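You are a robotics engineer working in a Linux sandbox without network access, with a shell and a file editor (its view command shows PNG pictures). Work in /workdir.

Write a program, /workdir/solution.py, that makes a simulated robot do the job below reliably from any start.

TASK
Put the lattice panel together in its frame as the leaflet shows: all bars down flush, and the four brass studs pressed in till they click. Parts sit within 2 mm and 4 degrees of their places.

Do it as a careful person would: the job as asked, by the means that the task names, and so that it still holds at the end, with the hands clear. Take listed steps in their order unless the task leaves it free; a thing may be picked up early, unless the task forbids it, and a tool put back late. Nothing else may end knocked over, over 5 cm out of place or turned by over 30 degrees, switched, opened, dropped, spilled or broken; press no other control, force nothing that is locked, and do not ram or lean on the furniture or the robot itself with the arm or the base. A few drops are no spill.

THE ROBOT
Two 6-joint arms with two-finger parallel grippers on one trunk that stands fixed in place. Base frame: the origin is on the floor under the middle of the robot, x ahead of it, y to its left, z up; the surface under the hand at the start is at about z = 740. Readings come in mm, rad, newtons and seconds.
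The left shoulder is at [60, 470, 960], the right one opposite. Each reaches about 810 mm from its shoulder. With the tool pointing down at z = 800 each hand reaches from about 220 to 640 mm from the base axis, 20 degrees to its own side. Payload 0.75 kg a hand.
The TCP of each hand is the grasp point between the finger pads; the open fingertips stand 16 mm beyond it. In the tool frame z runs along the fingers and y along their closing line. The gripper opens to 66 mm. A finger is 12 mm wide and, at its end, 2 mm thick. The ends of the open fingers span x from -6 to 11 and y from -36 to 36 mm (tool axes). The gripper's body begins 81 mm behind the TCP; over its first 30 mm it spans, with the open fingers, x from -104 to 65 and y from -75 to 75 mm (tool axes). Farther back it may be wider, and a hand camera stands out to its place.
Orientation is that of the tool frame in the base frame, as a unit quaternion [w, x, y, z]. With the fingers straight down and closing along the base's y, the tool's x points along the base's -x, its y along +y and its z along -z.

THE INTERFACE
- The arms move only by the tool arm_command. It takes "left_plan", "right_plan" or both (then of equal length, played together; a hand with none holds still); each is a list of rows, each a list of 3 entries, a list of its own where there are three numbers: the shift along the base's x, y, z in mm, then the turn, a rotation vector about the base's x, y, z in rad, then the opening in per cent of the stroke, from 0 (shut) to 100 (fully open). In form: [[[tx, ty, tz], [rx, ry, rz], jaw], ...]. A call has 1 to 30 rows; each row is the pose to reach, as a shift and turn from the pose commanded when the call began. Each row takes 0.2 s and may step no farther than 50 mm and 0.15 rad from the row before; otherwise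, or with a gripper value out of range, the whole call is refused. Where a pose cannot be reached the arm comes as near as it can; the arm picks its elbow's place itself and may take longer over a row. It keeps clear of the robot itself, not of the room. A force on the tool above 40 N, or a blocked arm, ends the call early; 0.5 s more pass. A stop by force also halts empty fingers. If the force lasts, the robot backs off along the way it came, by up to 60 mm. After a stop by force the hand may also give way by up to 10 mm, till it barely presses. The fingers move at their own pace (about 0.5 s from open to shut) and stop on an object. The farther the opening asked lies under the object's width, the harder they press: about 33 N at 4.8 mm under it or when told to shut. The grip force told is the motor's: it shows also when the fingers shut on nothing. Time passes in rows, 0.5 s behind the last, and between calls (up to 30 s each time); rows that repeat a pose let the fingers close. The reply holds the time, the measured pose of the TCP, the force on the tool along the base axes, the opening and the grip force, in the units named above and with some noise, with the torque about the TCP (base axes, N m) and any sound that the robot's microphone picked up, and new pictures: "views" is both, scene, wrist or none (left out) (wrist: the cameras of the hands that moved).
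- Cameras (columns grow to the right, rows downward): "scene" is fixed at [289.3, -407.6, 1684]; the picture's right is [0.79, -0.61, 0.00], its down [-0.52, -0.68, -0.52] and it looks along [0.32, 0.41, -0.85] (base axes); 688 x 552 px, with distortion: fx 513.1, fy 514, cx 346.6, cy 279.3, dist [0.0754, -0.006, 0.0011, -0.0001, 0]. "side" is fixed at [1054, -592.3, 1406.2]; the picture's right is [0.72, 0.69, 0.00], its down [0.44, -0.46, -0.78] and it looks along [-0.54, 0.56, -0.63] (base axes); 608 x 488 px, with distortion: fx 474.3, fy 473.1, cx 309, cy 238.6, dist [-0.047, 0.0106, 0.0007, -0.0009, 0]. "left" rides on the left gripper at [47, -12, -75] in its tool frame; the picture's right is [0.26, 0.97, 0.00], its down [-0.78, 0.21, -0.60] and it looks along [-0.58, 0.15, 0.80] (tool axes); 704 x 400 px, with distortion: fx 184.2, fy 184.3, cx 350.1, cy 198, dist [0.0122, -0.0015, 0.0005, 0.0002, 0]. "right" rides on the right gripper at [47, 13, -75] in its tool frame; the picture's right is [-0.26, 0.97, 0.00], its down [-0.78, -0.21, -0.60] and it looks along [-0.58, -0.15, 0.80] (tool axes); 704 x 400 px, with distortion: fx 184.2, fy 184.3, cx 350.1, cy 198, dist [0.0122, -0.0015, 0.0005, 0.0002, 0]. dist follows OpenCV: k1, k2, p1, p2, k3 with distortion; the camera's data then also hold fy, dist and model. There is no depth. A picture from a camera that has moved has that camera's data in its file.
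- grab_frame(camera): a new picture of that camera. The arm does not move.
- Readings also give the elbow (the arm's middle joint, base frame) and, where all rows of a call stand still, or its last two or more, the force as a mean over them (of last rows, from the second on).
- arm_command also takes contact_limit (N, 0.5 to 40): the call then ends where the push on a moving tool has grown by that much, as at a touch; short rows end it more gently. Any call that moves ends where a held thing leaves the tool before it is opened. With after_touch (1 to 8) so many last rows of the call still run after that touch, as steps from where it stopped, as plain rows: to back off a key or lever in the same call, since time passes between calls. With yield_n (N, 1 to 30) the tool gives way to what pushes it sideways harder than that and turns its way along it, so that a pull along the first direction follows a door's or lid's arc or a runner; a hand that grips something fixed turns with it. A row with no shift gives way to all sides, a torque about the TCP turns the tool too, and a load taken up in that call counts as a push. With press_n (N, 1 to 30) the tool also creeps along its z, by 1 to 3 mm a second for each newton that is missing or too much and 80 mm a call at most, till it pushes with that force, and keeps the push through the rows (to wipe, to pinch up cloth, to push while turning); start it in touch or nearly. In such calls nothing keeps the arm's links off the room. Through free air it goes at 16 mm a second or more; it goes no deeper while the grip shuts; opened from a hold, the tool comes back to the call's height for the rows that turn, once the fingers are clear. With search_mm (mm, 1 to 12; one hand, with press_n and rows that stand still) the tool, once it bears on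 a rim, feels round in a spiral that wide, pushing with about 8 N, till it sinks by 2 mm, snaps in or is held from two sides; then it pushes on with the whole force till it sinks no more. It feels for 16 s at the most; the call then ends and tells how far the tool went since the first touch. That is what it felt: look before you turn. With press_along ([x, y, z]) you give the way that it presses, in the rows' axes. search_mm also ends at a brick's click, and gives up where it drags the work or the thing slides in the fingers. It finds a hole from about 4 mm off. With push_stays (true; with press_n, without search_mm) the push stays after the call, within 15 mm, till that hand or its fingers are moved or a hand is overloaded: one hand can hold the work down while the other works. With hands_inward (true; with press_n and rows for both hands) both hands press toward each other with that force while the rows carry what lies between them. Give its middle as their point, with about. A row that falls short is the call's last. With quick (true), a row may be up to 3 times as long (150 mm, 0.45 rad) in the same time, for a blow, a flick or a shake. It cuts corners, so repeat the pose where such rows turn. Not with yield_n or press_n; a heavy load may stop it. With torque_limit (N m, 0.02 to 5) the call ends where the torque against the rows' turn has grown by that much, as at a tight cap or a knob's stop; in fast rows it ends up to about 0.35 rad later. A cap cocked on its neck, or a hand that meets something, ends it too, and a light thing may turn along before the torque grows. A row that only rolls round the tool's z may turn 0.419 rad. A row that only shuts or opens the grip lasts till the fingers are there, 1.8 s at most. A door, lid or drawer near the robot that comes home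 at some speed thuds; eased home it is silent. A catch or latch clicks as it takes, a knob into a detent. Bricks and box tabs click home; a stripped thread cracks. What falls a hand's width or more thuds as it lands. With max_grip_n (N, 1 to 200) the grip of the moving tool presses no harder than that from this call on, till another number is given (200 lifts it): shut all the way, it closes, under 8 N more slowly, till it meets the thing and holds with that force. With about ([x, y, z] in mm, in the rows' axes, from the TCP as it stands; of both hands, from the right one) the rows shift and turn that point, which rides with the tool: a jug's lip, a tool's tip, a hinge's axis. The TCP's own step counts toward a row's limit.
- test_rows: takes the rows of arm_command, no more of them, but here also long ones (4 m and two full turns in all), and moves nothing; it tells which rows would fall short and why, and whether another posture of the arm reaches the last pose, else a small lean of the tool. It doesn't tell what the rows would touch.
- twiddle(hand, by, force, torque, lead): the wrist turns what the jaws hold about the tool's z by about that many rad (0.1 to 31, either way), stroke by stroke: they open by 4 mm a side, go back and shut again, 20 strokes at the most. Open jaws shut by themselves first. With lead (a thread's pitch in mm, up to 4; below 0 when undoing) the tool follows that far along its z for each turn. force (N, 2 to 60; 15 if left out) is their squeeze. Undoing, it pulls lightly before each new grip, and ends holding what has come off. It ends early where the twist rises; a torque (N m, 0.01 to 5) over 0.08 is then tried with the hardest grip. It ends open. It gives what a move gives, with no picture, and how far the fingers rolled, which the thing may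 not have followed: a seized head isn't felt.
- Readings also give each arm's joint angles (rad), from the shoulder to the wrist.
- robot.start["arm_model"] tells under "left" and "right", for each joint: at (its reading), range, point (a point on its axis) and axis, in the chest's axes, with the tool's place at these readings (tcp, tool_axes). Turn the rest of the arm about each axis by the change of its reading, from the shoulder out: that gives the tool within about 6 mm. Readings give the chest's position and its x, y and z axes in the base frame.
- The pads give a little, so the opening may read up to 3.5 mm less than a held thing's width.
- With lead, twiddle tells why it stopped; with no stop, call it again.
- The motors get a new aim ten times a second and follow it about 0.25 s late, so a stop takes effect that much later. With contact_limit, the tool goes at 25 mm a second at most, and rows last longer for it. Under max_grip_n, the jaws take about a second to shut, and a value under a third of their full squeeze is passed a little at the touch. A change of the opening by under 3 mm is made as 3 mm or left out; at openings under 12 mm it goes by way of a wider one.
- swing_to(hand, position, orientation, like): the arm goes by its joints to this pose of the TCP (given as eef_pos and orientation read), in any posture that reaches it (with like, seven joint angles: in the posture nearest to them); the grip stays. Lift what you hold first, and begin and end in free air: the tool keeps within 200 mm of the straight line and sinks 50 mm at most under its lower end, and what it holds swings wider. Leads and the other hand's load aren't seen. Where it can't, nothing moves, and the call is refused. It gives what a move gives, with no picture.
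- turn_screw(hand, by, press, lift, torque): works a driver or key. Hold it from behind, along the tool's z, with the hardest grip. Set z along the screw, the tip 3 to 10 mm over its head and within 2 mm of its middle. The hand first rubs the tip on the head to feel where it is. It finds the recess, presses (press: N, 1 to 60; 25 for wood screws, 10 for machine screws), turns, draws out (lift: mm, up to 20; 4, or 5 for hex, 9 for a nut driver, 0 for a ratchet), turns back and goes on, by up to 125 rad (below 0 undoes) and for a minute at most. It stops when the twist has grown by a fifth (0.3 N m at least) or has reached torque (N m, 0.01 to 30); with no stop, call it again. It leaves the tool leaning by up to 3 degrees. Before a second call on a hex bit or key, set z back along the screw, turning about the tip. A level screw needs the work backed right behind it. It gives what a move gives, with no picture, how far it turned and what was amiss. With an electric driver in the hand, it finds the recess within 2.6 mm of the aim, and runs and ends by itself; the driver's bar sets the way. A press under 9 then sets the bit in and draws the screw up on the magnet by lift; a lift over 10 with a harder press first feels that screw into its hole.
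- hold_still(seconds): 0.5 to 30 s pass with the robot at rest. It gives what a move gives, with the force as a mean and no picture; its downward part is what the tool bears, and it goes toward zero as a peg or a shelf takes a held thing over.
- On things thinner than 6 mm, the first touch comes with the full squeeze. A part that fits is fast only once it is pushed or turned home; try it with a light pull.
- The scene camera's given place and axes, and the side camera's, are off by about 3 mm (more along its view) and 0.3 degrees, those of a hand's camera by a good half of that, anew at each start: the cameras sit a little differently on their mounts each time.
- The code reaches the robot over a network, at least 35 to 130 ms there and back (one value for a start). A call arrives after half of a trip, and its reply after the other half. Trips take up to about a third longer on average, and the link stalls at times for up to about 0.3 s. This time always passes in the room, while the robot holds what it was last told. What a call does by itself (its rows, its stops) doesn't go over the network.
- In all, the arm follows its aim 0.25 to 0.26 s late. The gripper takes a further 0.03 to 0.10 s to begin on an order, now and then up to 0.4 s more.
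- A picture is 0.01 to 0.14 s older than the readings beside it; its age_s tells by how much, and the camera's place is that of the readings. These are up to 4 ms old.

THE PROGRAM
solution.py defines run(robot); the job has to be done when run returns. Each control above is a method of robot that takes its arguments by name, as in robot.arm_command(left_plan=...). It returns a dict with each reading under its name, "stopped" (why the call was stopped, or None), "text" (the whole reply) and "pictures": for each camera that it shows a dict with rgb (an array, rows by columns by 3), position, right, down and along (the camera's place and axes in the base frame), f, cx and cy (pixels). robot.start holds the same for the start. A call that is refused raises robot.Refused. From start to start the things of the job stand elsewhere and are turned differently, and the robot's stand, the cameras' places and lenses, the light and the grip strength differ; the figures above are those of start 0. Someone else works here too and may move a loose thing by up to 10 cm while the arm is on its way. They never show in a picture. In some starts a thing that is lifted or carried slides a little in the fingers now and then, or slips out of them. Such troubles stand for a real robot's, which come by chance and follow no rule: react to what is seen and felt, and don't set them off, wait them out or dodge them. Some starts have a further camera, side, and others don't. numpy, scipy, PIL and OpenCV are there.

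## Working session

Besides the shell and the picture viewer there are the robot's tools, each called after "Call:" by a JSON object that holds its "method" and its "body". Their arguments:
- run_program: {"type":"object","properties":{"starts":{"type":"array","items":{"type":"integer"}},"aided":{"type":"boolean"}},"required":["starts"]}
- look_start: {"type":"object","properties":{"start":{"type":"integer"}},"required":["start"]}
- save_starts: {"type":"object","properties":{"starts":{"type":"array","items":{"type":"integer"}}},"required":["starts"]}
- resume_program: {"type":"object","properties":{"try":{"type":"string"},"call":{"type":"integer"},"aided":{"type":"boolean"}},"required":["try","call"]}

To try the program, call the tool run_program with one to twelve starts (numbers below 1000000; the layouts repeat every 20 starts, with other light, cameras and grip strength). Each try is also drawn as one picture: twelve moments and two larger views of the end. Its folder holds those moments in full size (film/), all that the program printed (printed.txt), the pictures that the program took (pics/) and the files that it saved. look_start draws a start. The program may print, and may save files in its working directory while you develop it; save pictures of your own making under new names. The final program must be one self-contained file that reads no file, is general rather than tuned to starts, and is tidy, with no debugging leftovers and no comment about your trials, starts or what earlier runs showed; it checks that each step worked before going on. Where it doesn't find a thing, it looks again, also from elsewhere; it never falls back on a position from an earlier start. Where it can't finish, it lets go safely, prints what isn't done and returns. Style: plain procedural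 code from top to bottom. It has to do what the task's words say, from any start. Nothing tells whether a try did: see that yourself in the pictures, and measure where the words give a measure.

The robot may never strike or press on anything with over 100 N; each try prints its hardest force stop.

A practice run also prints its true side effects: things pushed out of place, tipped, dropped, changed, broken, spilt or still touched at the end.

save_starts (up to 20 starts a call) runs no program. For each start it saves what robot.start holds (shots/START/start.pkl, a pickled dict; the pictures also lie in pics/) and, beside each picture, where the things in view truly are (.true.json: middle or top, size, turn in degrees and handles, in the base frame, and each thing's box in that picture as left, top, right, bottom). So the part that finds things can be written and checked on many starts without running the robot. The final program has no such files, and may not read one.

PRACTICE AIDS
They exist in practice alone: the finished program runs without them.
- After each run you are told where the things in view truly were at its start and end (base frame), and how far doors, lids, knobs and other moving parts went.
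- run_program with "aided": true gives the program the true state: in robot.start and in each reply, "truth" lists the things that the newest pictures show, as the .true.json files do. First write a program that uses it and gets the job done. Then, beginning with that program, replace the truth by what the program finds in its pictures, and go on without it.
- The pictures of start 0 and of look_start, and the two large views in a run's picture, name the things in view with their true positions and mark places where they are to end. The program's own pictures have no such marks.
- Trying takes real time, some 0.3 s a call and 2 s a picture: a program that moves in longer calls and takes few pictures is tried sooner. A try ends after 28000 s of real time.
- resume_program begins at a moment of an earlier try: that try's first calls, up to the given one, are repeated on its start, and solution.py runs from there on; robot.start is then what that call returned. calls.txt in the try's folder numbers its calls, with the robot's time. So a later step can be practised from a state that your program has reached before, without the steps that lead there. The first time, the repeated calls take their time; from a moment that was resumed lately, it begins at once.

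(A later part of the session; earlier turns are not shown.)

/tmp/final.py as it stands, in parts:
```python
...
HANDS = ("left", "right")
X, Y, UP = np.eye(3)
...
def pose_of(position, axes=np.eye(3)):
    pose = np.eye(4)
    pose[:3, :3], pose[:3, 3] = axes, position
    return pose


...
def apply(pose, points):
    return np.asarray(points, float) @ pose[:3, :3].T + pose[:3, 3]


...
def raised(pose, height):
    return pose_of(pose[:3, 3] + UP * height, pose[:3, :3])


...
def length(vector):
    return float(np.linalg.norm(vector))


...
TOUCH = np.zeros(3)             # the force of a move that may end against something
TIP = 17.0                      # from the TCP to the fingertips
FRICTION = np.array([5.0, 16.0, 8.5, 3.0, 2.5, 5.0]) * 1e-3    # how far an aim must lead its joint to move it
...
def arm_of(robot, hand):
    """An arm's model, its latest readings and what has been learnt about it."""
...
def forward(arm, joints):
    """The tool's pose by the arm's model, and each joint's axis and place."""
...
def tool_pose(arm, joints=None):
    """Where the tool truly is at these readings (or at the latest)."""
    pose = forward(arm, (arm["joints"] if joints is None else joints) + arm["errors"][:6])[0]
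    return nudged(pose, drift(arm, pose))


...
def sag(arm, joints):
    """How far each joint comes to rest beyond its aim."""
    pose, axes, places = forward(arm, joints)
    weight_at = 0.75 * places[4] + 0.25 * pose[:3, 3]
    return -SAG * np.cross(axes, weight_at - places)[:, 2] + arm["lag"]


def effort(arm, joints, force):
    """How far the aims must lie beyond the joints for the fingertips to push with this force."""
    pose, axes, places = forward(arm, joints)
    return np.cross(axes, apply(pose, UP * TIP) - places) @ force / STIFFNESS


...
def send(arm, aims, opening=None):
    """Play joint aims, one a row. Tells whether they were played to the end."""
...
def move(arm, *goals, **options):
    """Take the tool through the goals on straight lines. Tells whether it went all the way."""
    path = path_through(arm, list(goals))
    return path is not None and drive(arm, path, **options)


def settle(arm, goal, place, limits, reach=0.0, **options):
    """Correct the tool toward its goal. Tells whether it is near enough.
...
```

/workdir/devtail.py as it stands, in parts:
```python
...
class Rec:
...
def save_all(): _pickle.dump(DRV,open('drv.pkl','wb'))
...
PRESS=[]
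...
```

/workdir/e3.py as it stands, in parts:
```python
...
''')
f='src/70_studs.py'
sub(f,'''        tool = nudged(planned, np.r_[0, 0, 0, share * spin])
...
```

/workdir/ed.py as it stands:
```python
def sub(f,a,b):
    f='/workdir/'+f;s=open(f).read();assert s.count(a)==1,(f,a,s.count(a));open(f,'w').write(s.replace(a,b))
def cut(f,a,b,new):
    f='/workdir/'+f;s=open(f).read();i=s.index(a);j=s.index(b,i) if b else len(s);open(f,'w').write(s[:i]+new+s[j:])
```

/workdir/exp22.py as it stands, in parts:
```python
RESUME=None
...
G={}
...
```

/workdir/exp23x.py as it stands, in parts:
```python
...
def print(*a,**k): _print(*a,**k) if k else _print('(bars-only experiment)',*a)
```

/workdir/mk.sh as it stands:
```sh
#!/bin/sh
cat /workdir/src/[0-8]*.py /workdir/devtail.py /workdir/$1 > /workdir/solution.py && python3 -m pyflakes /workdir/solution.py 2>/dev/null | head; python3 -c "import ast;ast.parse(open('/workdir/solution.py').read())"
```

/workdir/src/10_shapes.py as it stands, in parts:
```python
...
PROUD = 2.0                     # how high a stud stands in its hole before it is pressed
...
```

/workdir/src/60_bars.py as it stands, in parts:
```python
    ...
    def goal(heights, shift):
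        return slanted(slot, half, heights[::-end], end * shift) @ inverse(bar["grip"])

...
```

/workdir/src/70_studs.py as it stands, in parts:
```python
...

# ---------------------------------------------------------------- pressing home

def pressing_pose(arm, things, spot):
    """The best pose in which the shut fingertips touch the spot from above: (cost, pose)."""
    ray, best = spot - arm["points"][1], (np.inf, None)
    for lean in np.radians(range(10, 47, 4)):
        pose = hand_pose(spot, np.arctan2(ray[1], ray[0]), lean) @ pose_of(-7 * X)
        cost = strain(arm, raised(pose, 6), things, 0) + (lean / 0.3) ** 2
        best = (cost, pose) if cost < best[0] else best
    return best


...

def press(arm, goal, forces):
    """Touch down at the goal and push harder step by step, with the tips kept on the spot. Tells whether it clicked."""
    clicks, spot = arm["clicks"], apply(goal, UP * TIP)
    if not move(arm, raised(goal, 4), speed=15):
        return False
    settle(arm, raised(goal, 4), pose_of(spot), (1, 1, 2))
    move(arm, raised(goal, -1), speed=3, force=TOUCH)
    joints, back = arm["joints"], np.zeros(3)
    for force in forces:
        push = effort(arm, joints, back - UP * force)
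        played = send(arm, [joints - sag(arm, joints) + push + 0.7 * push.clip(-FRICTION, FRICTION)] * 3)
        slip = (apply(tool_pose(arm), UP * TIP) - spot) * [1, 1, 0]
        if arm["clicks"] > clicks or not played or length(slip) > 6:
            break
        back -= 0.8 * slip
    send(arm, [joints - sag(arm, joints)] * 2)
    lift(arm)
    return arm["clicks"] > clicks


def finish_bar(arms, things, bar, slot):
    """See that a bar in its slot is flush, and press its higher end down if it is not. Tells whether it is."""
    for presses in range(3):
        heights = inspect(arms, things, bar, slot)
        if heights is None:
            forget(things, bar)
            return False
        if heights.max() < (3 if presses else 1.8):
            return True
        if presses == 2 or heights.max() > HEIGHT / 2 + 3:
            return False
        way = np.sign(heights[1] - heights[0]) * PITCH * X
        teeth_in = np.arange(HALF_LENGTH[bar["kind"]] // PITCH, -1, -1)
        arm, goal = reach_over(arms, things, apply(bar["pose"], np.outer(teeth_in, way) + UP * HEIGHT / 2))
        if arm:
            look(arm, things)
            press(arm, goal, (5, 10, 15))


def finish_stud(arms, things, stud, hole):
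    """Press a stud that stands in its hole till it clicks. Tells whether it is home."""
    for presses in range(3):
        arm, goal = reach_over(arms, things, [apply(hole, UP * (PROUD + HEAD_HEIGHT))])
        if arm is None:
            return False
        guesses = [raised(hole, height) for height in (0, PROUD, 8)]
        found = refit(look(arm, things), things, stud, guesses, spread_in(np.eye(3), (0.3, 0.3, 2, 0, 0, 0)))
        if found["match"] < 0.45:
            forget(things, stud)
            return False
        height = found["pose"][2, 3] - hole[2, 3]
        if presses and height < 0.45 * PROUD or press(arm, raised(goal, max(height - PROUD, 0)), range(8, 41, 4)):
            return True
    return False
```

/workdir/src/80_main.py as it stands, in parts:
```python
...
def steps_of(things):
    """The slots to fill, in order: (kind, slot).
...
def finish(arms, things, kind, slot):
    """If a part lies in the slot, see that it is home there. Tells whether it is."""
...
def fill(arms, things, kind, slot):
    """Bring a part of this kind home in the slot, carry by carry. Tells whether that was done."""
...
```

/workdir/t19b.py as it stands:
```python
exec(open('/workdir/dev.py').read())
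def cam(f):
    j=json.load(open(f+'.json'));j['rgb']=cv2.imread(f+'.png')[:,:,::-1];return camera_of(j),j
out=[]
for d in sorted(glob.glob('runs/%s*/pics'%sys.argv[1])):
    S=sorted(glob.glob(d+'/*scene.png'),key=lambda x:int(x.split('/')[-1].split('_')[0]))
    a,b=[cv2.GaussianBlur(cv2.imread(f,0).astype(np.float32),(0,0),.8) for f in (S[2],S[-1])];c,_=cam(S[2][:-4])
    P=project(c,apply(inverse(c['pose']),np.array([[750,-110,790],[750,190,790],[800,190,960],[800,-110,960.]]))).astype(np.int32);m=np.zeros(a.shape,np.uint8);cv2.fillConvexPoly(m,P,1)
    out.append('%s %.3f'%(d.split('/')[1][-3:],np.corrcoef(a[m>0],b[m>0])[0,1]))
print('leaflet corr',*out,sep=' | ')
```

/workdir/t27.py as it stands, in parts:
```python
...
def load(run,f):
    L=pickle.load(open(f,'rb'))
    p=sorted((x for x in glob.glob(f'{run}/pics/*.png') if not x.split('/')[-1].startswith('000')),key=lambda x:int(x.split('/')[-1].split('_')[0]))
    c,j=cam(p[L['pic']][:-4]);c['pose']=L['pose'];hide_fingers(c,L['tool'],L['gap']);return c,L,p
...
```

View /workdir/runs/032_start150/film.png

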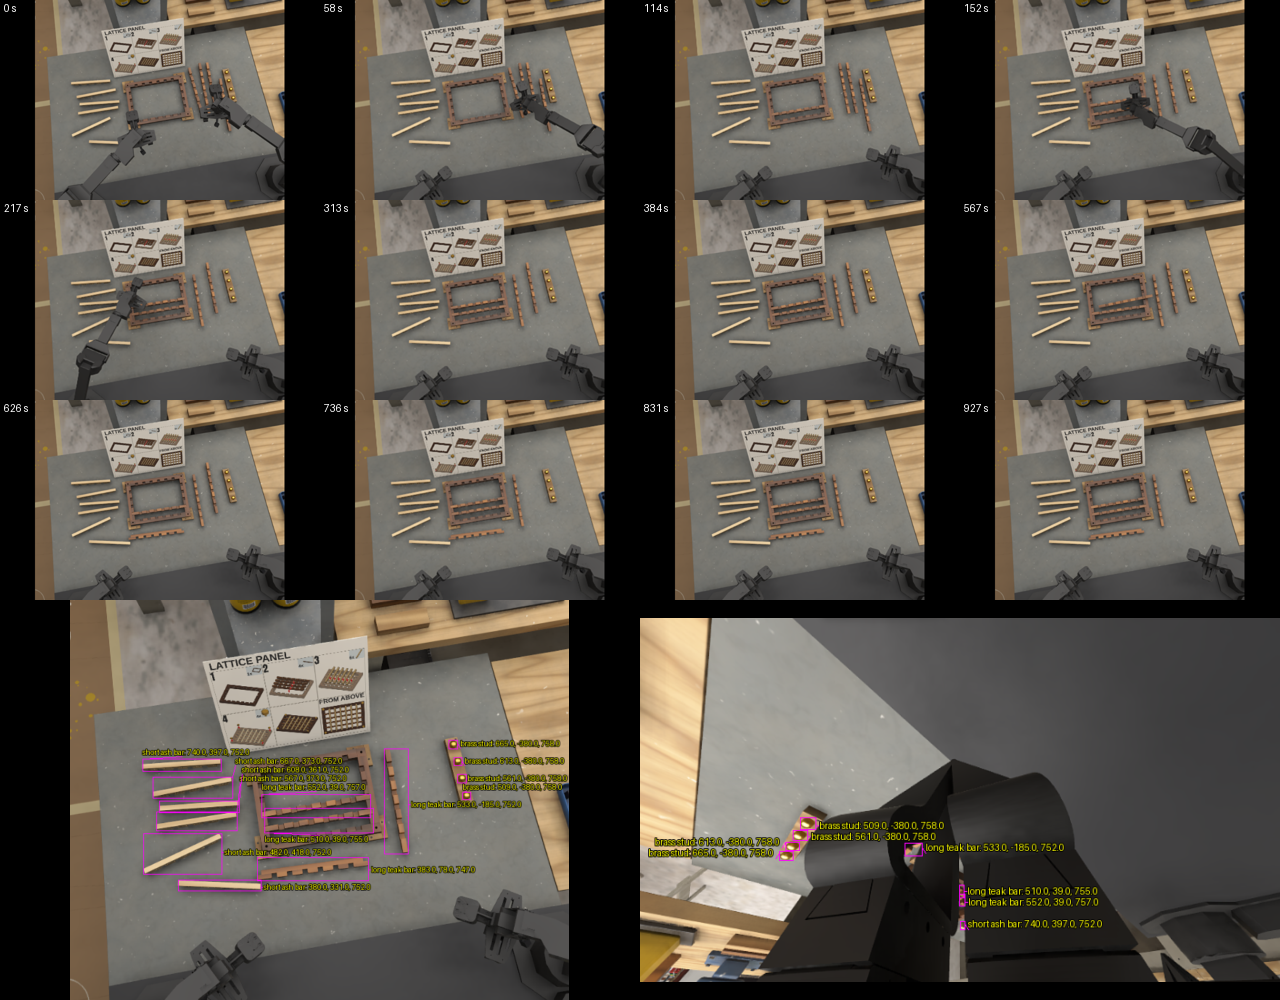

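```bash
cd /workdir; awk '/TAKE call 50 /,/SURVEY call 114/' runs/032_start150/trace.txt | cut -c1-190; cat ov.py
```

```text
TAKE call 50 t 123 long [ 484.1 -331.5  752. ] right k=-2 L=35 w=28 head 87 lean 35 roll 0 strain 0.4
  look 52 r m0.89/1350 shift 1.2 3 | m0.87/453 x -0.6 y [-0.8  0. ] z [0. 0.] F [-5.3 -0.6 -0.7]
  align True shift 0 cross 266/312
  settle 1 True [ 0.8  0.3 -1.4  0.8  0.3 -1.4]
  settle 0 True [ 0.7 -0.7  0.3  0.7 -0.7  0.3]
  took True 26.2
  TO [553.   37.3] roll 0 head 0 lean 35 roll 0 True strain 0.4
  look 61 r m0.88/1163 shift 0.7 2 held | m0.00/0 x -1.0 y [ 1.5 -0.5] z [36.4 35.6] F [-3.1 -3.1 -1.2]
  grip turn -0.013 (all -0.013) slide [-0.3  0.   0.4] x -1.2 y [ 0.7 -0.7] z [36.4 35.9]
  settle 0 True [ 0.2 -0.5  1.6  0.2  0.2  1.2]
  moved True x -2.6 y [-1.3 -4. ] z [26.8  6.7]
  moved True x 0.5 y [ 0.3 -0.7] z [24.3  4.5]
  moved True x 0.2 y [-0.3 -2.6] z [3.5 5.3]
  moved True x 0.1 y [-0.4 -3.4] z [2.  3.4]
  look 67 r m0.79/1130 shift 0.4 2 held | m0.00/0 x 0.5 y [-0.3 -3.3] z [1.9 3.3] F [-4.3 -4.4  1.5]
  grip turn 0.045 (all 0.032) slide [ 0.8  0.  -1.2] x 0.1 y [ 1.  -0.4] z [2.7 2. ]
  lowered True call 70
  finish call 70 [553.   37.3]
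  look 72 r m0.81/1418 shift 0.5 3 | m0.73/268 x -0.5 y [0.9 7.9] z [0. 0.] F [ 1.7  0.4 -0.7]
  refit m0.93/270 x 0.0 y [0.1 0.2] z [10.3  0.8]
  heights [10.3  0.8]
  look 75 l m0.83/2693 shift 1.9 2 | m0.94/315 x -0.1 y [-1. -0.] z [11.8  0.5] F [-8.5  5.  -0.7]
  PRESS left [558.5 159.2 774.7]
    tip [0.1 0.3 1.8] rot [ 3.  1. -2.] F [ 1.7 -0.7 -0.5]
    tip [ 0.6 -0.4  2.8] rot [-3. -1.  2.] F [ 4.7 -3.3 -0.4]
  settle 1 True [ 0.7 -0.4 -1.2  0.7 -0.4 -1.2]
    tip [ 0.8 -0.1  0.6] rot [-0. -2. -1.] F [-4.   3.   0.6]
    tip [0.9 0.  0.3] rot [ 0. -3. -1.] F [-0.1 -0.6  5.6]
    tip [0.7 0.2 0. ] rot [ 3. -2. -3.] F [2.5 0.3 8.7]
    tip [0.7 0.2 0.1] rot [ 3. -3. -3.] F [ 8.1 -1.9 15.9]
    tip [ 1.4 -0.8  0.9] rot [-2. -4. -1.] F [-0.9  0.4  0.5]
    tip [ 3.  -1.6 22.6] rot [-4. -9. -1.] F [ 8.5 -5.3 -0.7]
    tip [ 3.4 -1.5 55.9] rot [ -5. -12.  -0.] F [ 6.  -3.3  0.2]
  look 86 l m0.86/1573 shift 0.6 2 | m0.84/307 x -0.1 y [-0.4 -0.5] z [11.2  0.9] F [ 4.  -3.   0.2]
  refit m0.85/307 x -0.0 y [-0.2 -0.2] z [10.9  0.6]
  heights [10.9  0.6]
  look 88 l m0.83/2693 shift 0.3 2 | m0.94/313 x -0.1 y [-0.7 -0.1] z [11.6  0.4] F [-0.1  0.  -0.3]
  PRESS left [558.2 159.2 775.3]
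    tip [-0.6  0.   3.3] rot [-1. -1. -0.] F [ 4.3 -2.5 -1.2]
  settle 0 True [-0.5  0.  -0.7 -0.5  0.  -0.7]
    tip [-0.2 -0.1 -0. ] rot [-0.  0.  1.] F [ 3.8 -2.  -0.1]
    tip [-0.2 -0.1 -0.7] rot [ 2. -3. -2.] F [ 6.7 -4.4  5.4]
    tip [-0.3 -0.3 -0.7] rot [ 2. -3. -3.] F [ 0.1 -1.9  9.9]
    tip [-0.2 -0.2 -0.7] rot [ 8. -7. -7.] F [ 6.6 -6.4 13.5]
    tip [-0.5 -0.1 -0.5] rot [ 6. -3. -6.] F [-3.  1.  0.]
    tip [-1.1  0.5 22. ] rot [ 5. -4. -5.] F [-0.7  0.8 -1. ]
    tip [-2.1  1.1 55. ] rot [ 6. -3. -4.] F [ 1.8 -0.9 -0.7]
  look 98 l m0.86/1574 shift 0.5 3 | m0.83/310 x -0.1 y [-0.6 -0.3] z [11.3  0.8] F [ 2.4 -2.5 -0.1]
  refit m0.83/310 x -0.0 y [-0.2 -0.2] z [10.9  0.7]
  heights [10.9  0.7]
  NOT HOME
  survey 98 - 100 missing [0, 0, 0] gone  new 
TAKE call 100 t 224 long [552.8  37.4 757.8] left k=-2 L=25 w=14 head -90 lean 23 roll -0 strain 0.2
  look 102 l m0.90/1271 shift 1.0 2 | m0.84/338 x -0.0 y [-0.2 -0. ] z [0.1 0.1] F [ 5.7 -3.2 -0.4]
  align True shift 0 cross 101/115
  settle 0 True [-0.9 -0.4 -1.7 -0.9 -0.4 -1.7]
  settle 0 True [ 0.1 -0.9 -0.6  0.1 -0.9 -0.6]
   STOPPED call 107 stopped in row 4 (left hand): the force on the tool passed its limit at 40 N (the readings are from after the stop); the commanded pose is now the measured one
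  MOVE FAILED
  took True 13.2
  TO [553.   37.3] roll 0 head -90 lean 25 roll 0 True strain 0.2
   STOPPED call 109 stopped in row 5 (left hand): the held thing left the tool; the commanded pose is now the measured one
  MOVE FAILED
  LOWER FAILED call 111 0.0
SET ASIDE
  FORGET lo(553,38,-90 Z808 PITCH 0 ROLL -0 m0.84)
SURVEY call 114 - 116 missing [0, 0, 0] gone  new lo(552,38,-90)
# ov.py run out scale cols crop(x,y,w,h or -) n1 n2 ...   (n with suffix r: raw)
exec(open('/workdir/dev.py').read())
run,out,sc,cols,crop=sys.argv[1:6];sc=float(sc);ims=[]
PIC={9:3,26:5,40:10,33:6}
def load(run,n):
    L=pickle.load(open(f'/workdir/runs/{run}/look_{n:03d}.pkl','rb'))
    calls=[l for l in open(f'/workdir/runs/{run}/calls.txt')]
    f=sorted((x for x in glob.glob(f'/workdir/runs/{run}/pics/*.png') if not x.split('/')[-1].startswith('000')),key=lambda x:int(x.split('/')[-1].split('_')[0]))[L['pic'] if 'pic' in L else PIC[n]][:-4]
    j=json.load(open(f+'.json'));j['rgb']=cv2.imread(f+'.png')[:,:,::-1]
    c=camera_of(j);c['pose']=L['pose'];hide_fingers(c,L['tool'],L['gap']);return c,L,j
if __name__=='__main__':
  for a in sys.argv[6:]:
    n=int(a.rstrip('r'));c,L,j=load(run,n)
    im=cv2.resize(j['rgb'][:,:,::-1],None,fx=sc,fy=sc,interpolation=cv2.INTER_CUBIC) if a[-1]=='r' else overlay(c,L['things'],sc,2.5)
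    if crop!='-':
        x,y,w,h=[int(int(v)*sc) for v in crop.split(',')];im=np.ascontiguousarray(im[y:y+h,x:x+w])
    cv2.putText(im,a,(4,16),0,.55,(0,255,255),1);ims.append(im)
  cols=int(cols)
  while len(ims)%cols:ims.append(ims[0]*0)
  cv2.imwrite(out,np.vstack([np.hstack(ims[i:i+cols]) for i in range(0,len(ims),cols)]))
```

```bash
cd /workdir; python3 ov.py 032_start150 pics/a.png 2 1 - 67r 72r; python3 ov.py 032_start150 pics/b.png 2 1 - 75r 86r
```

```text
(no output)
```

View /workdir/pics/a.png

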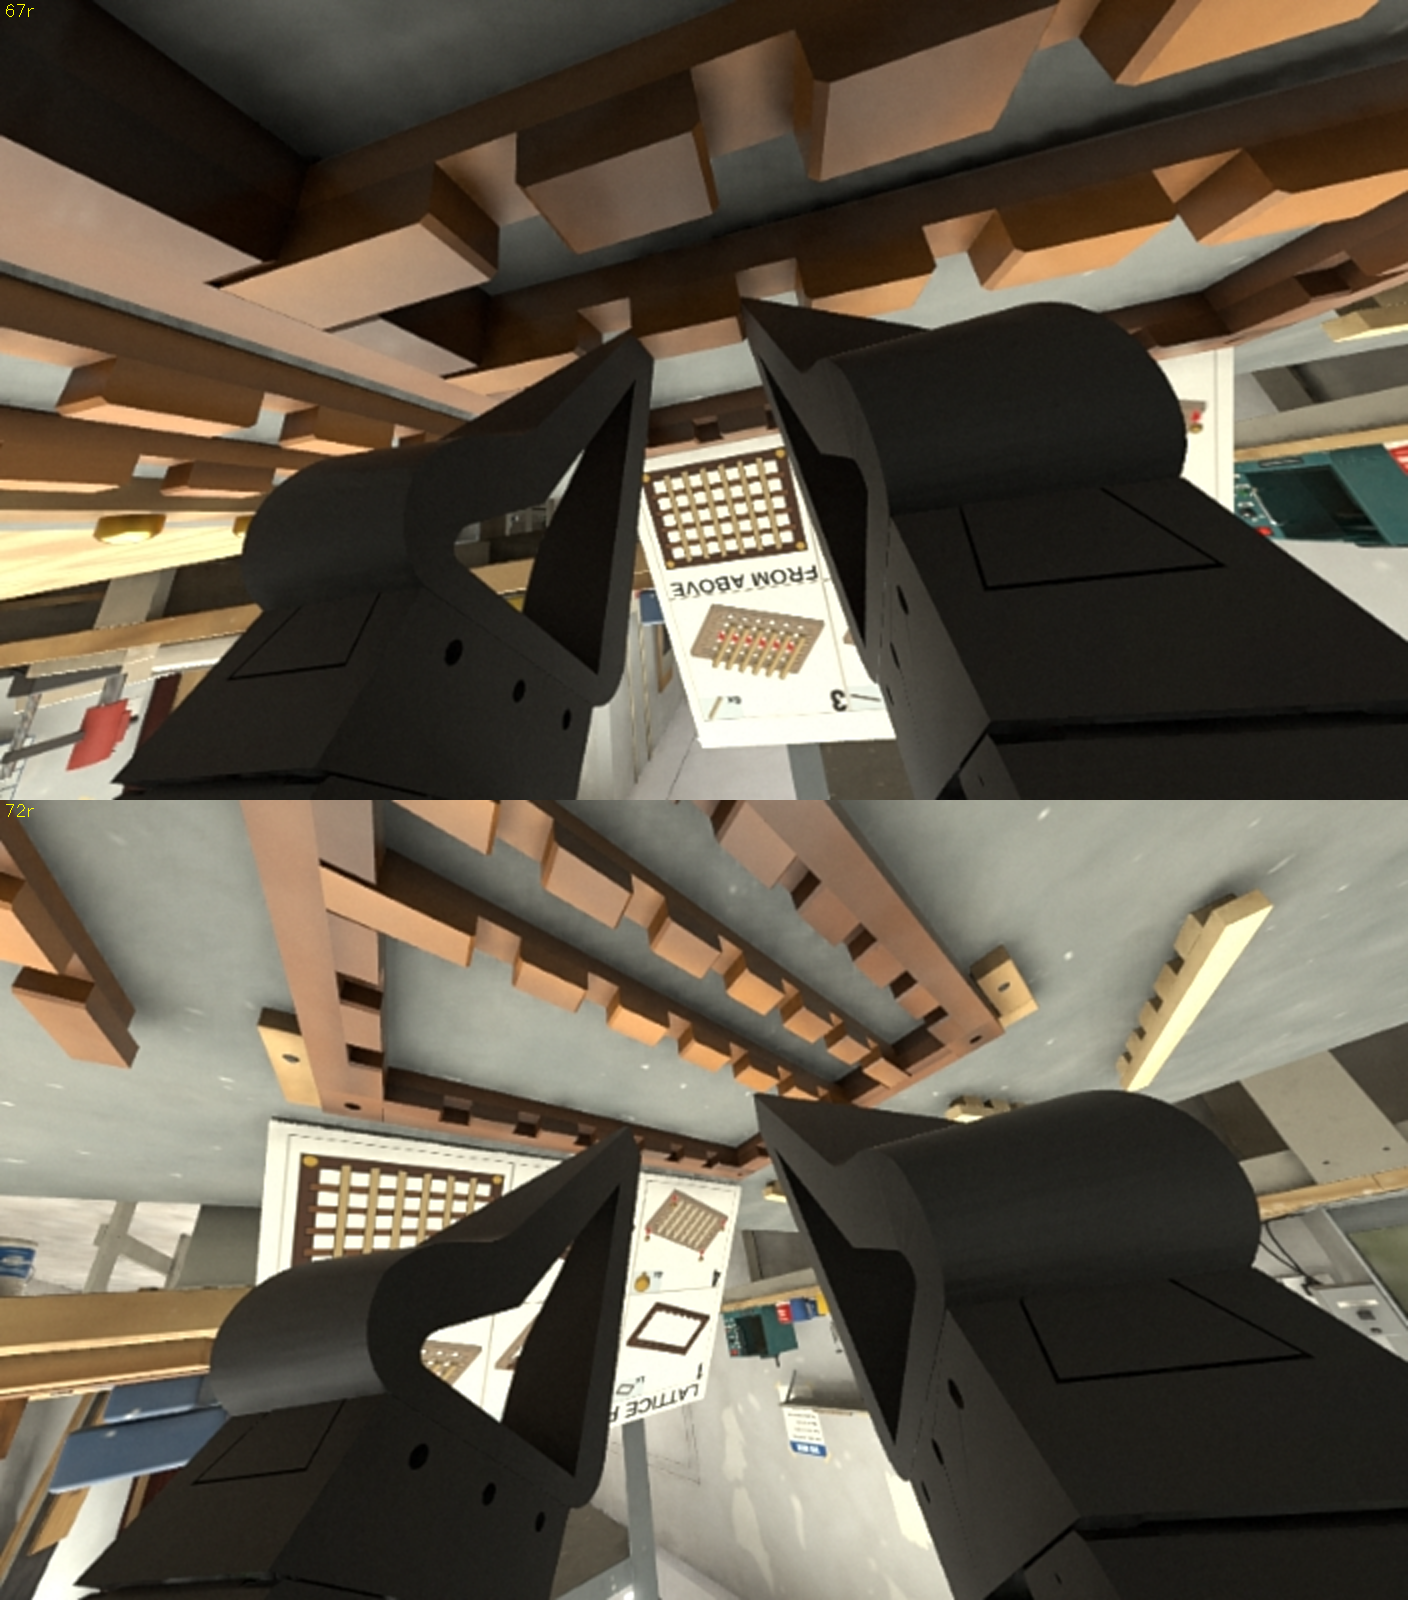

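View /workdir/pics/b.png

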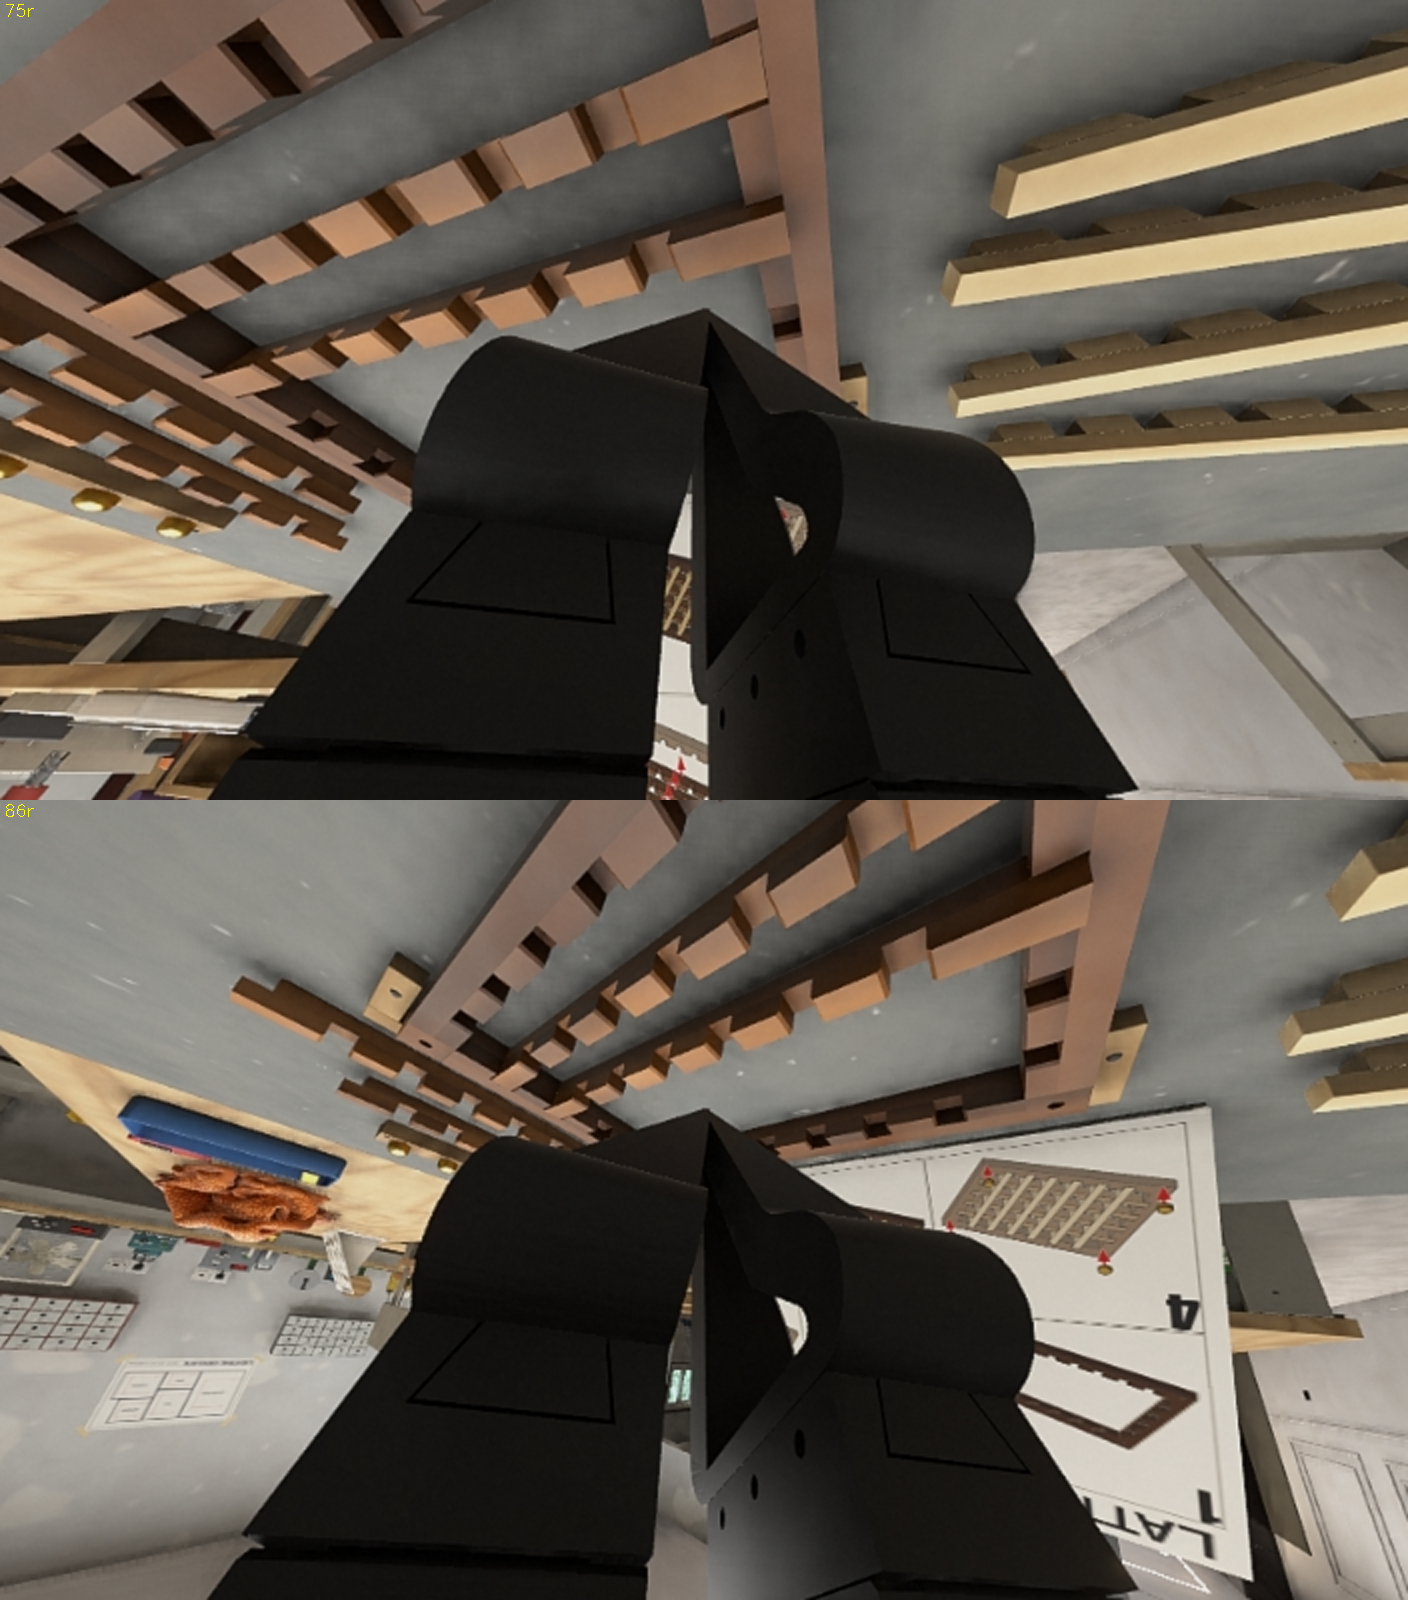

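```bash
cd /workdir; python3 - <<'E'
import glob,re
for f in sorted(glob.glob('runs/0[123][0-9]_*/trace.txt')):
    L=open(f).read().split('\n');kind=None
    H=[(i,l) for i,l in enumerate(L) if l.startswith('  heights')]
    for (i,a),(j,b) in zip(H,H[1:]):
        if any(l.startswith('  PRESS') for l in L[i:j]) and not any(l.startswith('TAKE') or 'finish call' in l for l in L[i:j]):
            t=[l for l in L[:i] if l.startswith('TAKE')]
            w=t[-1].split(']')[-1][:24] if t else ''
            if '032_start150' not in f: print(f.split('/')[1],t[-1].split()[5] if t else '',w,a.strip(),'->',b.strip())
E
for r in 032_start14? 032_start151; do :; done; for d in runs/032_*; do echo $d $(grep -cE "DIP AGAIN" $d/trace.txt) $(grep -hE "took False|LOWER FAILED|NOT HOME|MOVE FAILED|TRAVEL FAILED|FORGET" $d/trace.txt | head -8 | cut -c1-30); done; python3 t19b.py 032
```

```text
022_start0 short  right side k=-2 lean=15 heights [ 7.4 -0.3] -> heights [ 0.8 -0.7]
022_start3 long  left tooth k=2 lean=25  heights [10.5  0.8] -> heights [ 0.3 -0.1]
022_start3 long  left tooth k=2 lean=40  heights [10.6  1. ] -> heights [ 0.4 -0.1]
026_start106 short  right k=-2 L=25 w=14 he heights [ 1.2 10.9] -> heights [0.2 0.1]
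027_start117 long  left k=2 L=35 w=14 head heights [ 0.4 10.5] -> heights [ 0.7 10.7]
027_start117 long  left k=2 L=35 w=14 head heights [ 0.7 10.7] -> heights [ 0.8 10.4]
028_start120 short  left k=2 L=15 w=14 head heights [12.2 12.7] -> heights [12.2 10.8]
028_start120 short  left k=2 L=15 w=14 head heights [12.2 10.8] -> heights [12.1 11.9]
028_start120 short  left k=-2 L=10 w=14 hea heights [11.8 12.3] -> heights [12.1 11.5]
028_start120 short  left k=-2 L=10 w=14 hea heights [12.1 11.5] -> heights [11.9 12.5]
028_start120 short  left k=-2 L=10 w=14 hea heights [11.8 12.4] -> heights [12.  11.4]
028_start120 short  left k=-2 L=10 w=14 hea heights [12.  11.4] -> heights [11.5 11.7]
028_start120 short  left k=-2 L=15 w=14 hea heights [12.  12.6] -> heights [11.2 12.4]
028_start120 short  left k=-2 L=15 w=14 hea heights [11.2 12.4] -> heights [12.2 11.2]
028_start120 short  left k=-2 L=15 w=14 hea heights [11.8 11.7] -> heights [11.6 11.5]
028_start120 short  left k=-2 L=15 w=14 hea heights [11.6 11.5] -> heights [11.5 11.4]
028_start120 short  left k=-2 L=10 w=14 hea heights [11.7 12.3] -> heights [11.3 12.4]
028_start120 short  left k=-2 L=10 w=14 hea heights [11.3 12.4] -> heights [11.6 11.8]
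030_start119 long  right k=-2 L=35 w=28 he heights [11.3  0.8] -> heights [10.8  0.8]
030_start119 long  right k=-2 L=35 w=28 he heights [10.8  0.8] -> heights [0.3 0.8]
030_start124 short  left k=2 L=10 w=14 head heights [ 1.4 11.4] -> heights [1.6 9.7]
030_start124 short  left k=2 L=10 w=14 head heights [1.6 9.7] -> heights [ 1.4 11. ]
031_start132 short  left k=2 L=10 w=14 head heights [3.2 9.8] -> heights [-0.1  1. ]
031_start133 short  left k=2 L=10 w=14 head heights [2.4 8.6] -> heights [0.7 0.1]
031_start135 short  left k=2 L=10 w=14 head heights [0.9 7.2] -> heights [0.1 0.3]
031_start137 short  left k=2 L=20 w=14 head heights [2.3 9. ] -> heights [ 2.3 10.2]
031_start137 short  left k=2 L=20 w=14 head heights [ 2.3 10.2] -> heights [ 0.1 -0.1]
031_start137 short  left k=2 L=10 w=14 head heights [-0.4  1.9] -> heights [0.2 0. ]
031_start138 short  right k=-2 L=15 w=14 he heights [0.2 2.2] -> heights [0.5 0.3]
032_start142 short  left k=2 L=10 w=14 head heights [1.4 7.8] -> heights [0.3 0.3]
032_start144 short  left k=2 L=10 w=14 head heights [ 1.5 10. ] -> heights [ 1.4 10.2]
032_start144 short  left k=2 L=10 w=14 head heights [ 1.4 10.2] -> heights [-0.1  0.9]
032_start144 short  left k=2 L=10 w=14 head heights [2.4 9.9] -> heights [-0.  -0.3]
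runs/032_start140 1 took False 25.1
runs/032_start141 0 FORGET lo(390,44,90 Z753 PIT FORGET lo(390,44,90 Z753 PIT
runs/032_start142 0 took False 25.2
runs/032_start143 0 FORGET sh(401,33,90) took False 25.2
runs/032_start144 0 took False 25.0 MOVE FAILED took False 0.0 FORGET sh(435,381,100 Z808 P TRAVEL FAILED LOWER FAILED call 385 0.0 FORGET sh(517,146,93 Z801 PI
runs/032_start145 0
runs/032_start146 1
runs/032_start147 0 MOVE FAILED took False 0.0 FORGET sh(478,409,98 Z809 PI FORGET sh(478,419,99) took False 24.9
runs/032_start148 0
runs/032_start149 0 MOVE FAILED took False 0.0 FORGET st(459,-106,29 Z820 P
runs/032_start150 0 FORGET lo(598,-238,178) took False 25.1 NOT HOME MOVE FAILED MOVE FAILED LOWER FAILED call 111 0.0 FORGET lo(553,38,-90 Z808 PI MOVE FAILED
runs/032_start151 0
leaflet corr | 140 1.000 | 141 1.000 | 142 1.000 | 143 1.000 | 144 0.999 | 145 1.000 | 146 1.000 | 147 0.999 | 148 1.000 | 149 1.000 | 150 0.999 | 151 1.000
```

```bash
cd /workdir; python3 - <<'E'
from ed import *
f='src/70_studs.py'
sub(f,'''    """Touch down at the goal and push harder step by step, with the tips kept on the spot. Tells whether it clicked."""
''','''    """Touch down at the goal and push with each force in turn, keeping the tips there. Tells whether it clicked."""
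''')
sub(f,'effort(arm, joints, back - UP * force)','effort(arm, joints, back + force)')
sub(f,'press(arm, goal, (5, 10, 15))','press(arm, goal, [aside * slot[:3, 1] - down * UP for aside, down in BAR_PUSHES])')
sub(f,'press(arm, raised(goal, max(height - PROUD, 0)), range(8, 41, 4))','press(arm, raised(goal, max(height - PROUD, 0)), STUD_PUSHES)')
sub(f,'''# ---------------------------------------------------------------- pressing home

''','''# ---------------------------------------------------------------- pressing home

# Pushes in N. Those on a bar go to either side as well as down, to free an end that is caught on a chamfer.
BAR_PUSHES = ((0, 6), (4, 11), (-4, 11), (7, 17), (-7, 17), (0, 20))
STUD_PUSHES = -np.outer(range(8, 41, 4), UP)


''')
E
cat > exp28x.py <<'E'
def run(robot):
    robot=Rec(robot)
    arms,things,robot.n=_pickle.load(open('/workdir/runs/%s/state_%03d.pkl'%RESUME,'rb'));G['arms']=arms
    for a in arms: a['robot']=robot;a.setdefault('clicks',0)
    for kind,slot in steps_of(things):
        if not any(t['state']=='home' and length(t['pose'][:3,3]-slot[:3,3])<5 for t in things):
            print(fill(arms,things,kind,slot) if FILL else finish(arms,things,kind,slot));break
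    save_all()
    print(*[l[:120] for l in open('trace.txt') if not l.startswith(('  refit','  settle','  look'))],sep='')
E
cat > rs.sh <<'E'
#!/bin/sh
(cat exp22.py; echo "RESUME=('$1',$2);FILL=${3:-0}"; cat exp28x.py; [ -n "$4" ] && cat $4) > exp28.py; ./mk.sh exp28.py
E
chmod +x rs.sh; ./rs.sh 032_start150 70
for r in 027_start117 030_start119 030_start124 031_start137 032_start144; do echo $r; grep -E "finish call|heights" runs/$r/trace.txt | grep -B1 -E "heights.*(9\.|10\.|11\.)" | grep finish; done
python3 - <<'E'
exec(open('/workdir/dev.py').read())
s=pickle.load(open('shots/10/start.pkl','rb'))
class R: start=s
A={h[0]:arm_of(R,h) for h in HANDS}
for d in pickle.load(open('runs/032_start150/drv.pkl','rb')):
    if d['n'] in (106,107,125,126,154,155,187,188):
        a=A[d['h'][0]];print(d['n'],d['ok'],[forward(a,j)[0][2,3].round(1) for j in (d['before'],d['path'][-1],d['after'])])
E
```

```text
027_start117
  finish call 132 [598.6  41.8]
030_start119
  finish call 68 [549.1  45.2]
030_start124
  finish call 244 [573.8  61.8]
031_start137
  finish call 191 [567.8  17.8]
032_start144
  finish call 218 [578.4  66.6]
  finish call 267 [578.4 108.6]
106 True [np.float64(773.5), np.float64(795.6), np.float64(775.2)]
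125 True [np.float64(764.8), np.float64(786.9), np.float64(765.3)]
126 True [np.float64(765.3), np.float64(798.4), np.float64(768.5)]
154 True [np.float64(765.2), np.float64(787.3), np.float64(765.8)]
187 True [np.float64(777.2), np.float64(799.2), np.float64(778.7)]
```

Call:
{"method": "resume_program", "body": {"try": "032_start150", "call": 70}}

```text
start 150: the program ran to its end; ended at 201 s after 15 calls; force stops 0; side effects: none; picture: runs/033_start150/film.png
truly, at the start (base frame, mm): long teak bar middle [578.0, -183.0, 752.0], turned 3.0 degrees; long teak bar middle [596.0, -234.0, 752.0], turned -2.0 degrees; long teak bar middle [592.0, -278.0, 752.0], turned -2.0 degrees; long teak bar middle [482.0, -328.0, 752.0], turned -3.0 degrees; short ash bar middle [380.0, 331.0, 752.0], turned -102.0 degrees; short ash bar middle [482.0, 418.0, 752.0], turned -74.0 degrees; short ash bar middle [567.0, 373.0, 752.0], turned -91.0 degrees; short ash bar middle [608.0, 361.0, 752.0], turned -96.0 degrees; short ash bar middle [667.0, 373.0, 752.0], turned -88.0 degrees; short ash bar middle [740.0, 397.0, 752.0], turned -96.0 degrees; brass stud middle [509.0, -380.0, 758.0], turned -90.0 degrees; brass stud middle [561.0, -380.0, 758.0], turned -90.0 degrees; brass stud middle [613.0, -380.0, 758.0], turned -90.0 degrees; brass stud middle [665.0, -380.0, 758.0], turned -90.0 degrees; lattice frame middle [572.0, 40.0, 752.0], turned -90.0 degrees
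truly, at the end (base frame, mm): long teak bar middle [510.0, 40.0, 752.0], turned 90.0 degrees; long teak bar middle [533.0, -185.0, 752.0], turned -2.0 degrees; long teak bar middle [592.0, -278.0, 752.0], turned -2.0 degrees; long teak bar middle [552.0, 41.0, 752.0], turned -90.0 degrees; short ash bar middle [380.0, 331.0, 752.0], turned -102.0 degrees; short ash bar middle [482.0, 418.0, 752.0], turned -74.0 degrees; short ash bar middle [567.0, 373.0, 752.0], turned -91.0 degrees; short ash bar middle [608.0, 361.0, 752.0], turned -96.0 degrees; short ash bar middle [667.0, 373.0, 752.0], turned -88.0 degrees; short ash bar middle [740.0, 397.0, 752.0], turned -96.0 degrees; brass stud middle [509.0, -380.0, 758.0], turned -90.0 degrees; brass stud middle [561.0, -380.0, 758.0], turned -90.0 degrees; brass stud middle [613.0, -380.0, 758.0], turned -90.0 degrees; brass stud middle [665.0, -380.0, 758.0], turned -90.0 degrees; lattice frame middle [573.0, 40.0, 752.0], turned -90.0 degrees; leaflet middle [848.0, 54.0, 873.0], turned -90.0 degrees
True
  finish call 70 [553.   37.3]
  heights [10.3  0.8]
  PRESS left [558.5 159.2 774.7]
    tip [ 0.2 -0.9  2.1] rot [-1. -0.  3.] F [ 1.1 -1.9 -1.3]
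    tip [ 0.6 -0.7  0.3] rot [-4. -3.  1.] F [-2.6  1.4  0.2]
    tip [ 0.3 -0.7  0. ] rot [-1. -3. -1.] F [-0.5 -0.6  6.5]
    tip [ 2.9  1.  -0.4] rot [ 18. -22. -16.] F [-6.5 -3.4 13.2]
    tip [-39.  -24.2 -20.7] rot [  5.  97. -35.] F [ 1.9 -1.1  1.9]
    tip [-14.9  -6.7 -15.6] rot [ 3. 41. -9.] F [-6.3  0.8 -5.5]
    tip [-15.1  -6.9   6.9] rot [  4.  41. -10.] F [-2.4  1.2  0.3]
    tip [-13.8  -7.2  40.3] rot [ 1. 36. -8.] F [ 6.5 -4.2 -0.6]
  heights [0.5 0.7]
  home
```

```bash
cd /workdir; python3 - <<'E'
from ed import *
f='src/70_studs.py'
cut(f,'# Pushes in N.','def pressing_pose','''# Pushes in N, ahead and down. Those on a bar rock it, to free an end that is caught on a chamfer.
BAR_PUSHES = ((0, 6), (3, 12), (-3, 12), (4, 18), (-4, 18), (0, 20))
STUD_PUSHES = [(0, down) for down in range(8, 41, 4)]


''')
cut(f,'def press(','    send(arm, [joints - sag(arm, joints)] * 2)','''def press(arm, goal, pushes):
    """Touch down at the goal and give the pushes in turn, till the spot yields. Tells whether it clicked."""
    clicks, spot, forward_way = arm["clicks"], apply(goal, UP * TIP), np.cross(goal[:3, 1], UP)
    if not move(arm, raised(goal, 4), speed=15):
        return False
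    settle(arm, raised(goal, 4), pose_of(spot), (1, 1, 2))
    move(arm, raised(goal, -1), speed=3, force=TOUCH)
    joints, back = arm["joints"], np.zeros(3)
    for ahead, down in pushes:
        push = effort(arm, joints, back + ahead * forward_way - down * UP)
        played = send(arm, [joints - sag(arm, joints) + push + 0.7 * push.clip(-FRICTION, FRICTION)] * 3)
        slip = apply(tool_pose(arm), UP * TIP) - spot
        if arm["clicks"] > clicks or not played or length(slip[:2]) > 6 or slip[2] < -7:
            break
        back[:2] -= 0.8 * slip[:2]
''')
sub(f,'press(arm, goal, [aside * slot[:3, 1] - down * UP for aside, down in BAR_PUSHES])','press(arm, goal, BAR_PUSHES)')
E
./rs.sh 032_start150 70
```

```text
(no output)
```

Call:
{"method": "resume_program", "body": {"try": "032_start150", "call": 70}}

```text
start 150: the program ran to its end; ended at 203 s after 17 calls; force stops 0; side effects: none; picture: runs/034_start150/film.png
truly, at the start (base frame, mm): long teak bar middle [578.0, -183.0, 752.0], turned 3.0 degrees; long teak bar middle [596.0, -234.0, 752.0], turned -2.0 degrees; long teak bar middle [592.0, -278.0, 752.0], turned -2.0 degrees; long teak bar middle [482.0, -328.0, 752.0], turned -3.0 degrees; short ash bar middle [380.0, 331.0, 752.0], turned -102.0 degrees; short ash bar middle [482.0, 418.0, 752.0], turned -74.0 degrees; short ash bar middle [567.0, 373.0, 752.0], turned -91.0 degrees; short ash bar middle [608.0, 361.0, 752.0], turned -96.0 degrees; short ash bar middle [667.0, 373.0, 752.0], turned -88.0 degrees; short ash bar middle [740.0, 397.0, 752.0], turned -96.0 degrees; brass stud middle [509.0, -380.0, 758.0], turned -90.0 degrees; brass stud middle [561.0, -380.0, 758.0], turned -90.0 degrees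; brass stud middle [613.0, -380.0, 758.0], turned -90.0 degrees; brass stud middle [665.0, -380.0, 758.0], turned -90.0 degrees; lattice frame middle [572.0, 40.0, 752.0], turned -90.0 degrees
truly, at the end (base frame, mm): long teak bar middle [510.0, 41.0, 752.0], turned 90.0 degrees; long teak bar middle [533.0, -185.0, 752.0], turned -2.0 degrees; long teak bar middle [592.0, -278.0, 752.0], turned -2.0 degrees; long teak bar middle [552.0, 40.0, 752.0], turned -90.0 degrees; short ash bar middle [380.0, 331.0, 752.0], turned -102.0 degrees; short ash bar middle [482.0, 418.0, 752.0], turned -74.0 degrees; short ash bar middle [567.0, 373.0, 752.0], turned -91.0 degrees; short ash bar middle [608.0, 361.0, 752.0], turned -96.0 degrees; short ash bar middle [667.0, 373.0, 752.0], turned -88.0 degrees; short ash bar middle [740.0, 397.0, 752.0], turned -96.0 degrees; brass stud middle [509.0, -380.0, 758.0], turned -90.0 degrees; brass stud middle [561.0, -380.0, 758.0], turned -90.0 degrees; brass stud middle [613.0, -380.0, 758.0], turned -90.0 degrees; brass stud middle [665.0, -380.0, 758.0], turned -90.0 degrees; lattice frame middle [573.0, 41.0, 752.0], turned -90.0 degrees; leaflet middle [848.0, 54.0, 873.0], turned -90.0 degrees
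True
  finish call 70 [553.   37.3]
  heights [10.3  0.7]
  PRESS left [558.5 159.3 774.7]
    tip [-1.3 -0.6  1.2] rot [1. 6. 0.] F [-2.3  0.  -1.1]
    tip [-0.2  0.5  3.2] rot [-1. -1. -2.] F [-2.3  1.3 -0.7]
    tip [ 1.1 -0.2  0.3] rot [-2. -3. -0.] F [-0.3 -0.6  0.6]
    tip [ 0.8 -0.1 -0.2] rot [ 2. -3. -2.] F [ 4.8 -3.7  9.6]
    tip [ 0.8  0.  -0.2] rot [ 4. -4. -2.] F [-8.   5.6 15.8]
    tip [-2.6  1.4 -0.3] rot [11. 12. -1.] F [ 1.1 -0.4 12.9]
    tip [ -5.9   2.3 -11.3] rot [15. 23. -2.] F [-2.3  2.1 18.9]
    tip [-3.1  0.6 -8.7] rot [ 8. 12. -2.] F [-2.3  0.2 -2.5]
    tip [-2.1 -0.2 12.8] rot [ 4. 11. -0.] F [ 3.9 -2.5 -2.5]
    tip [-1.6 -0.2 46.1] rot [ 6.  9. -1.] F [ 1.1  1.4 -1.2]
  heights [0.1 0.3]
  home
```

```bash
cd /workdir; ./rs.sh 027_start117 132
```

```text
(no output)
```

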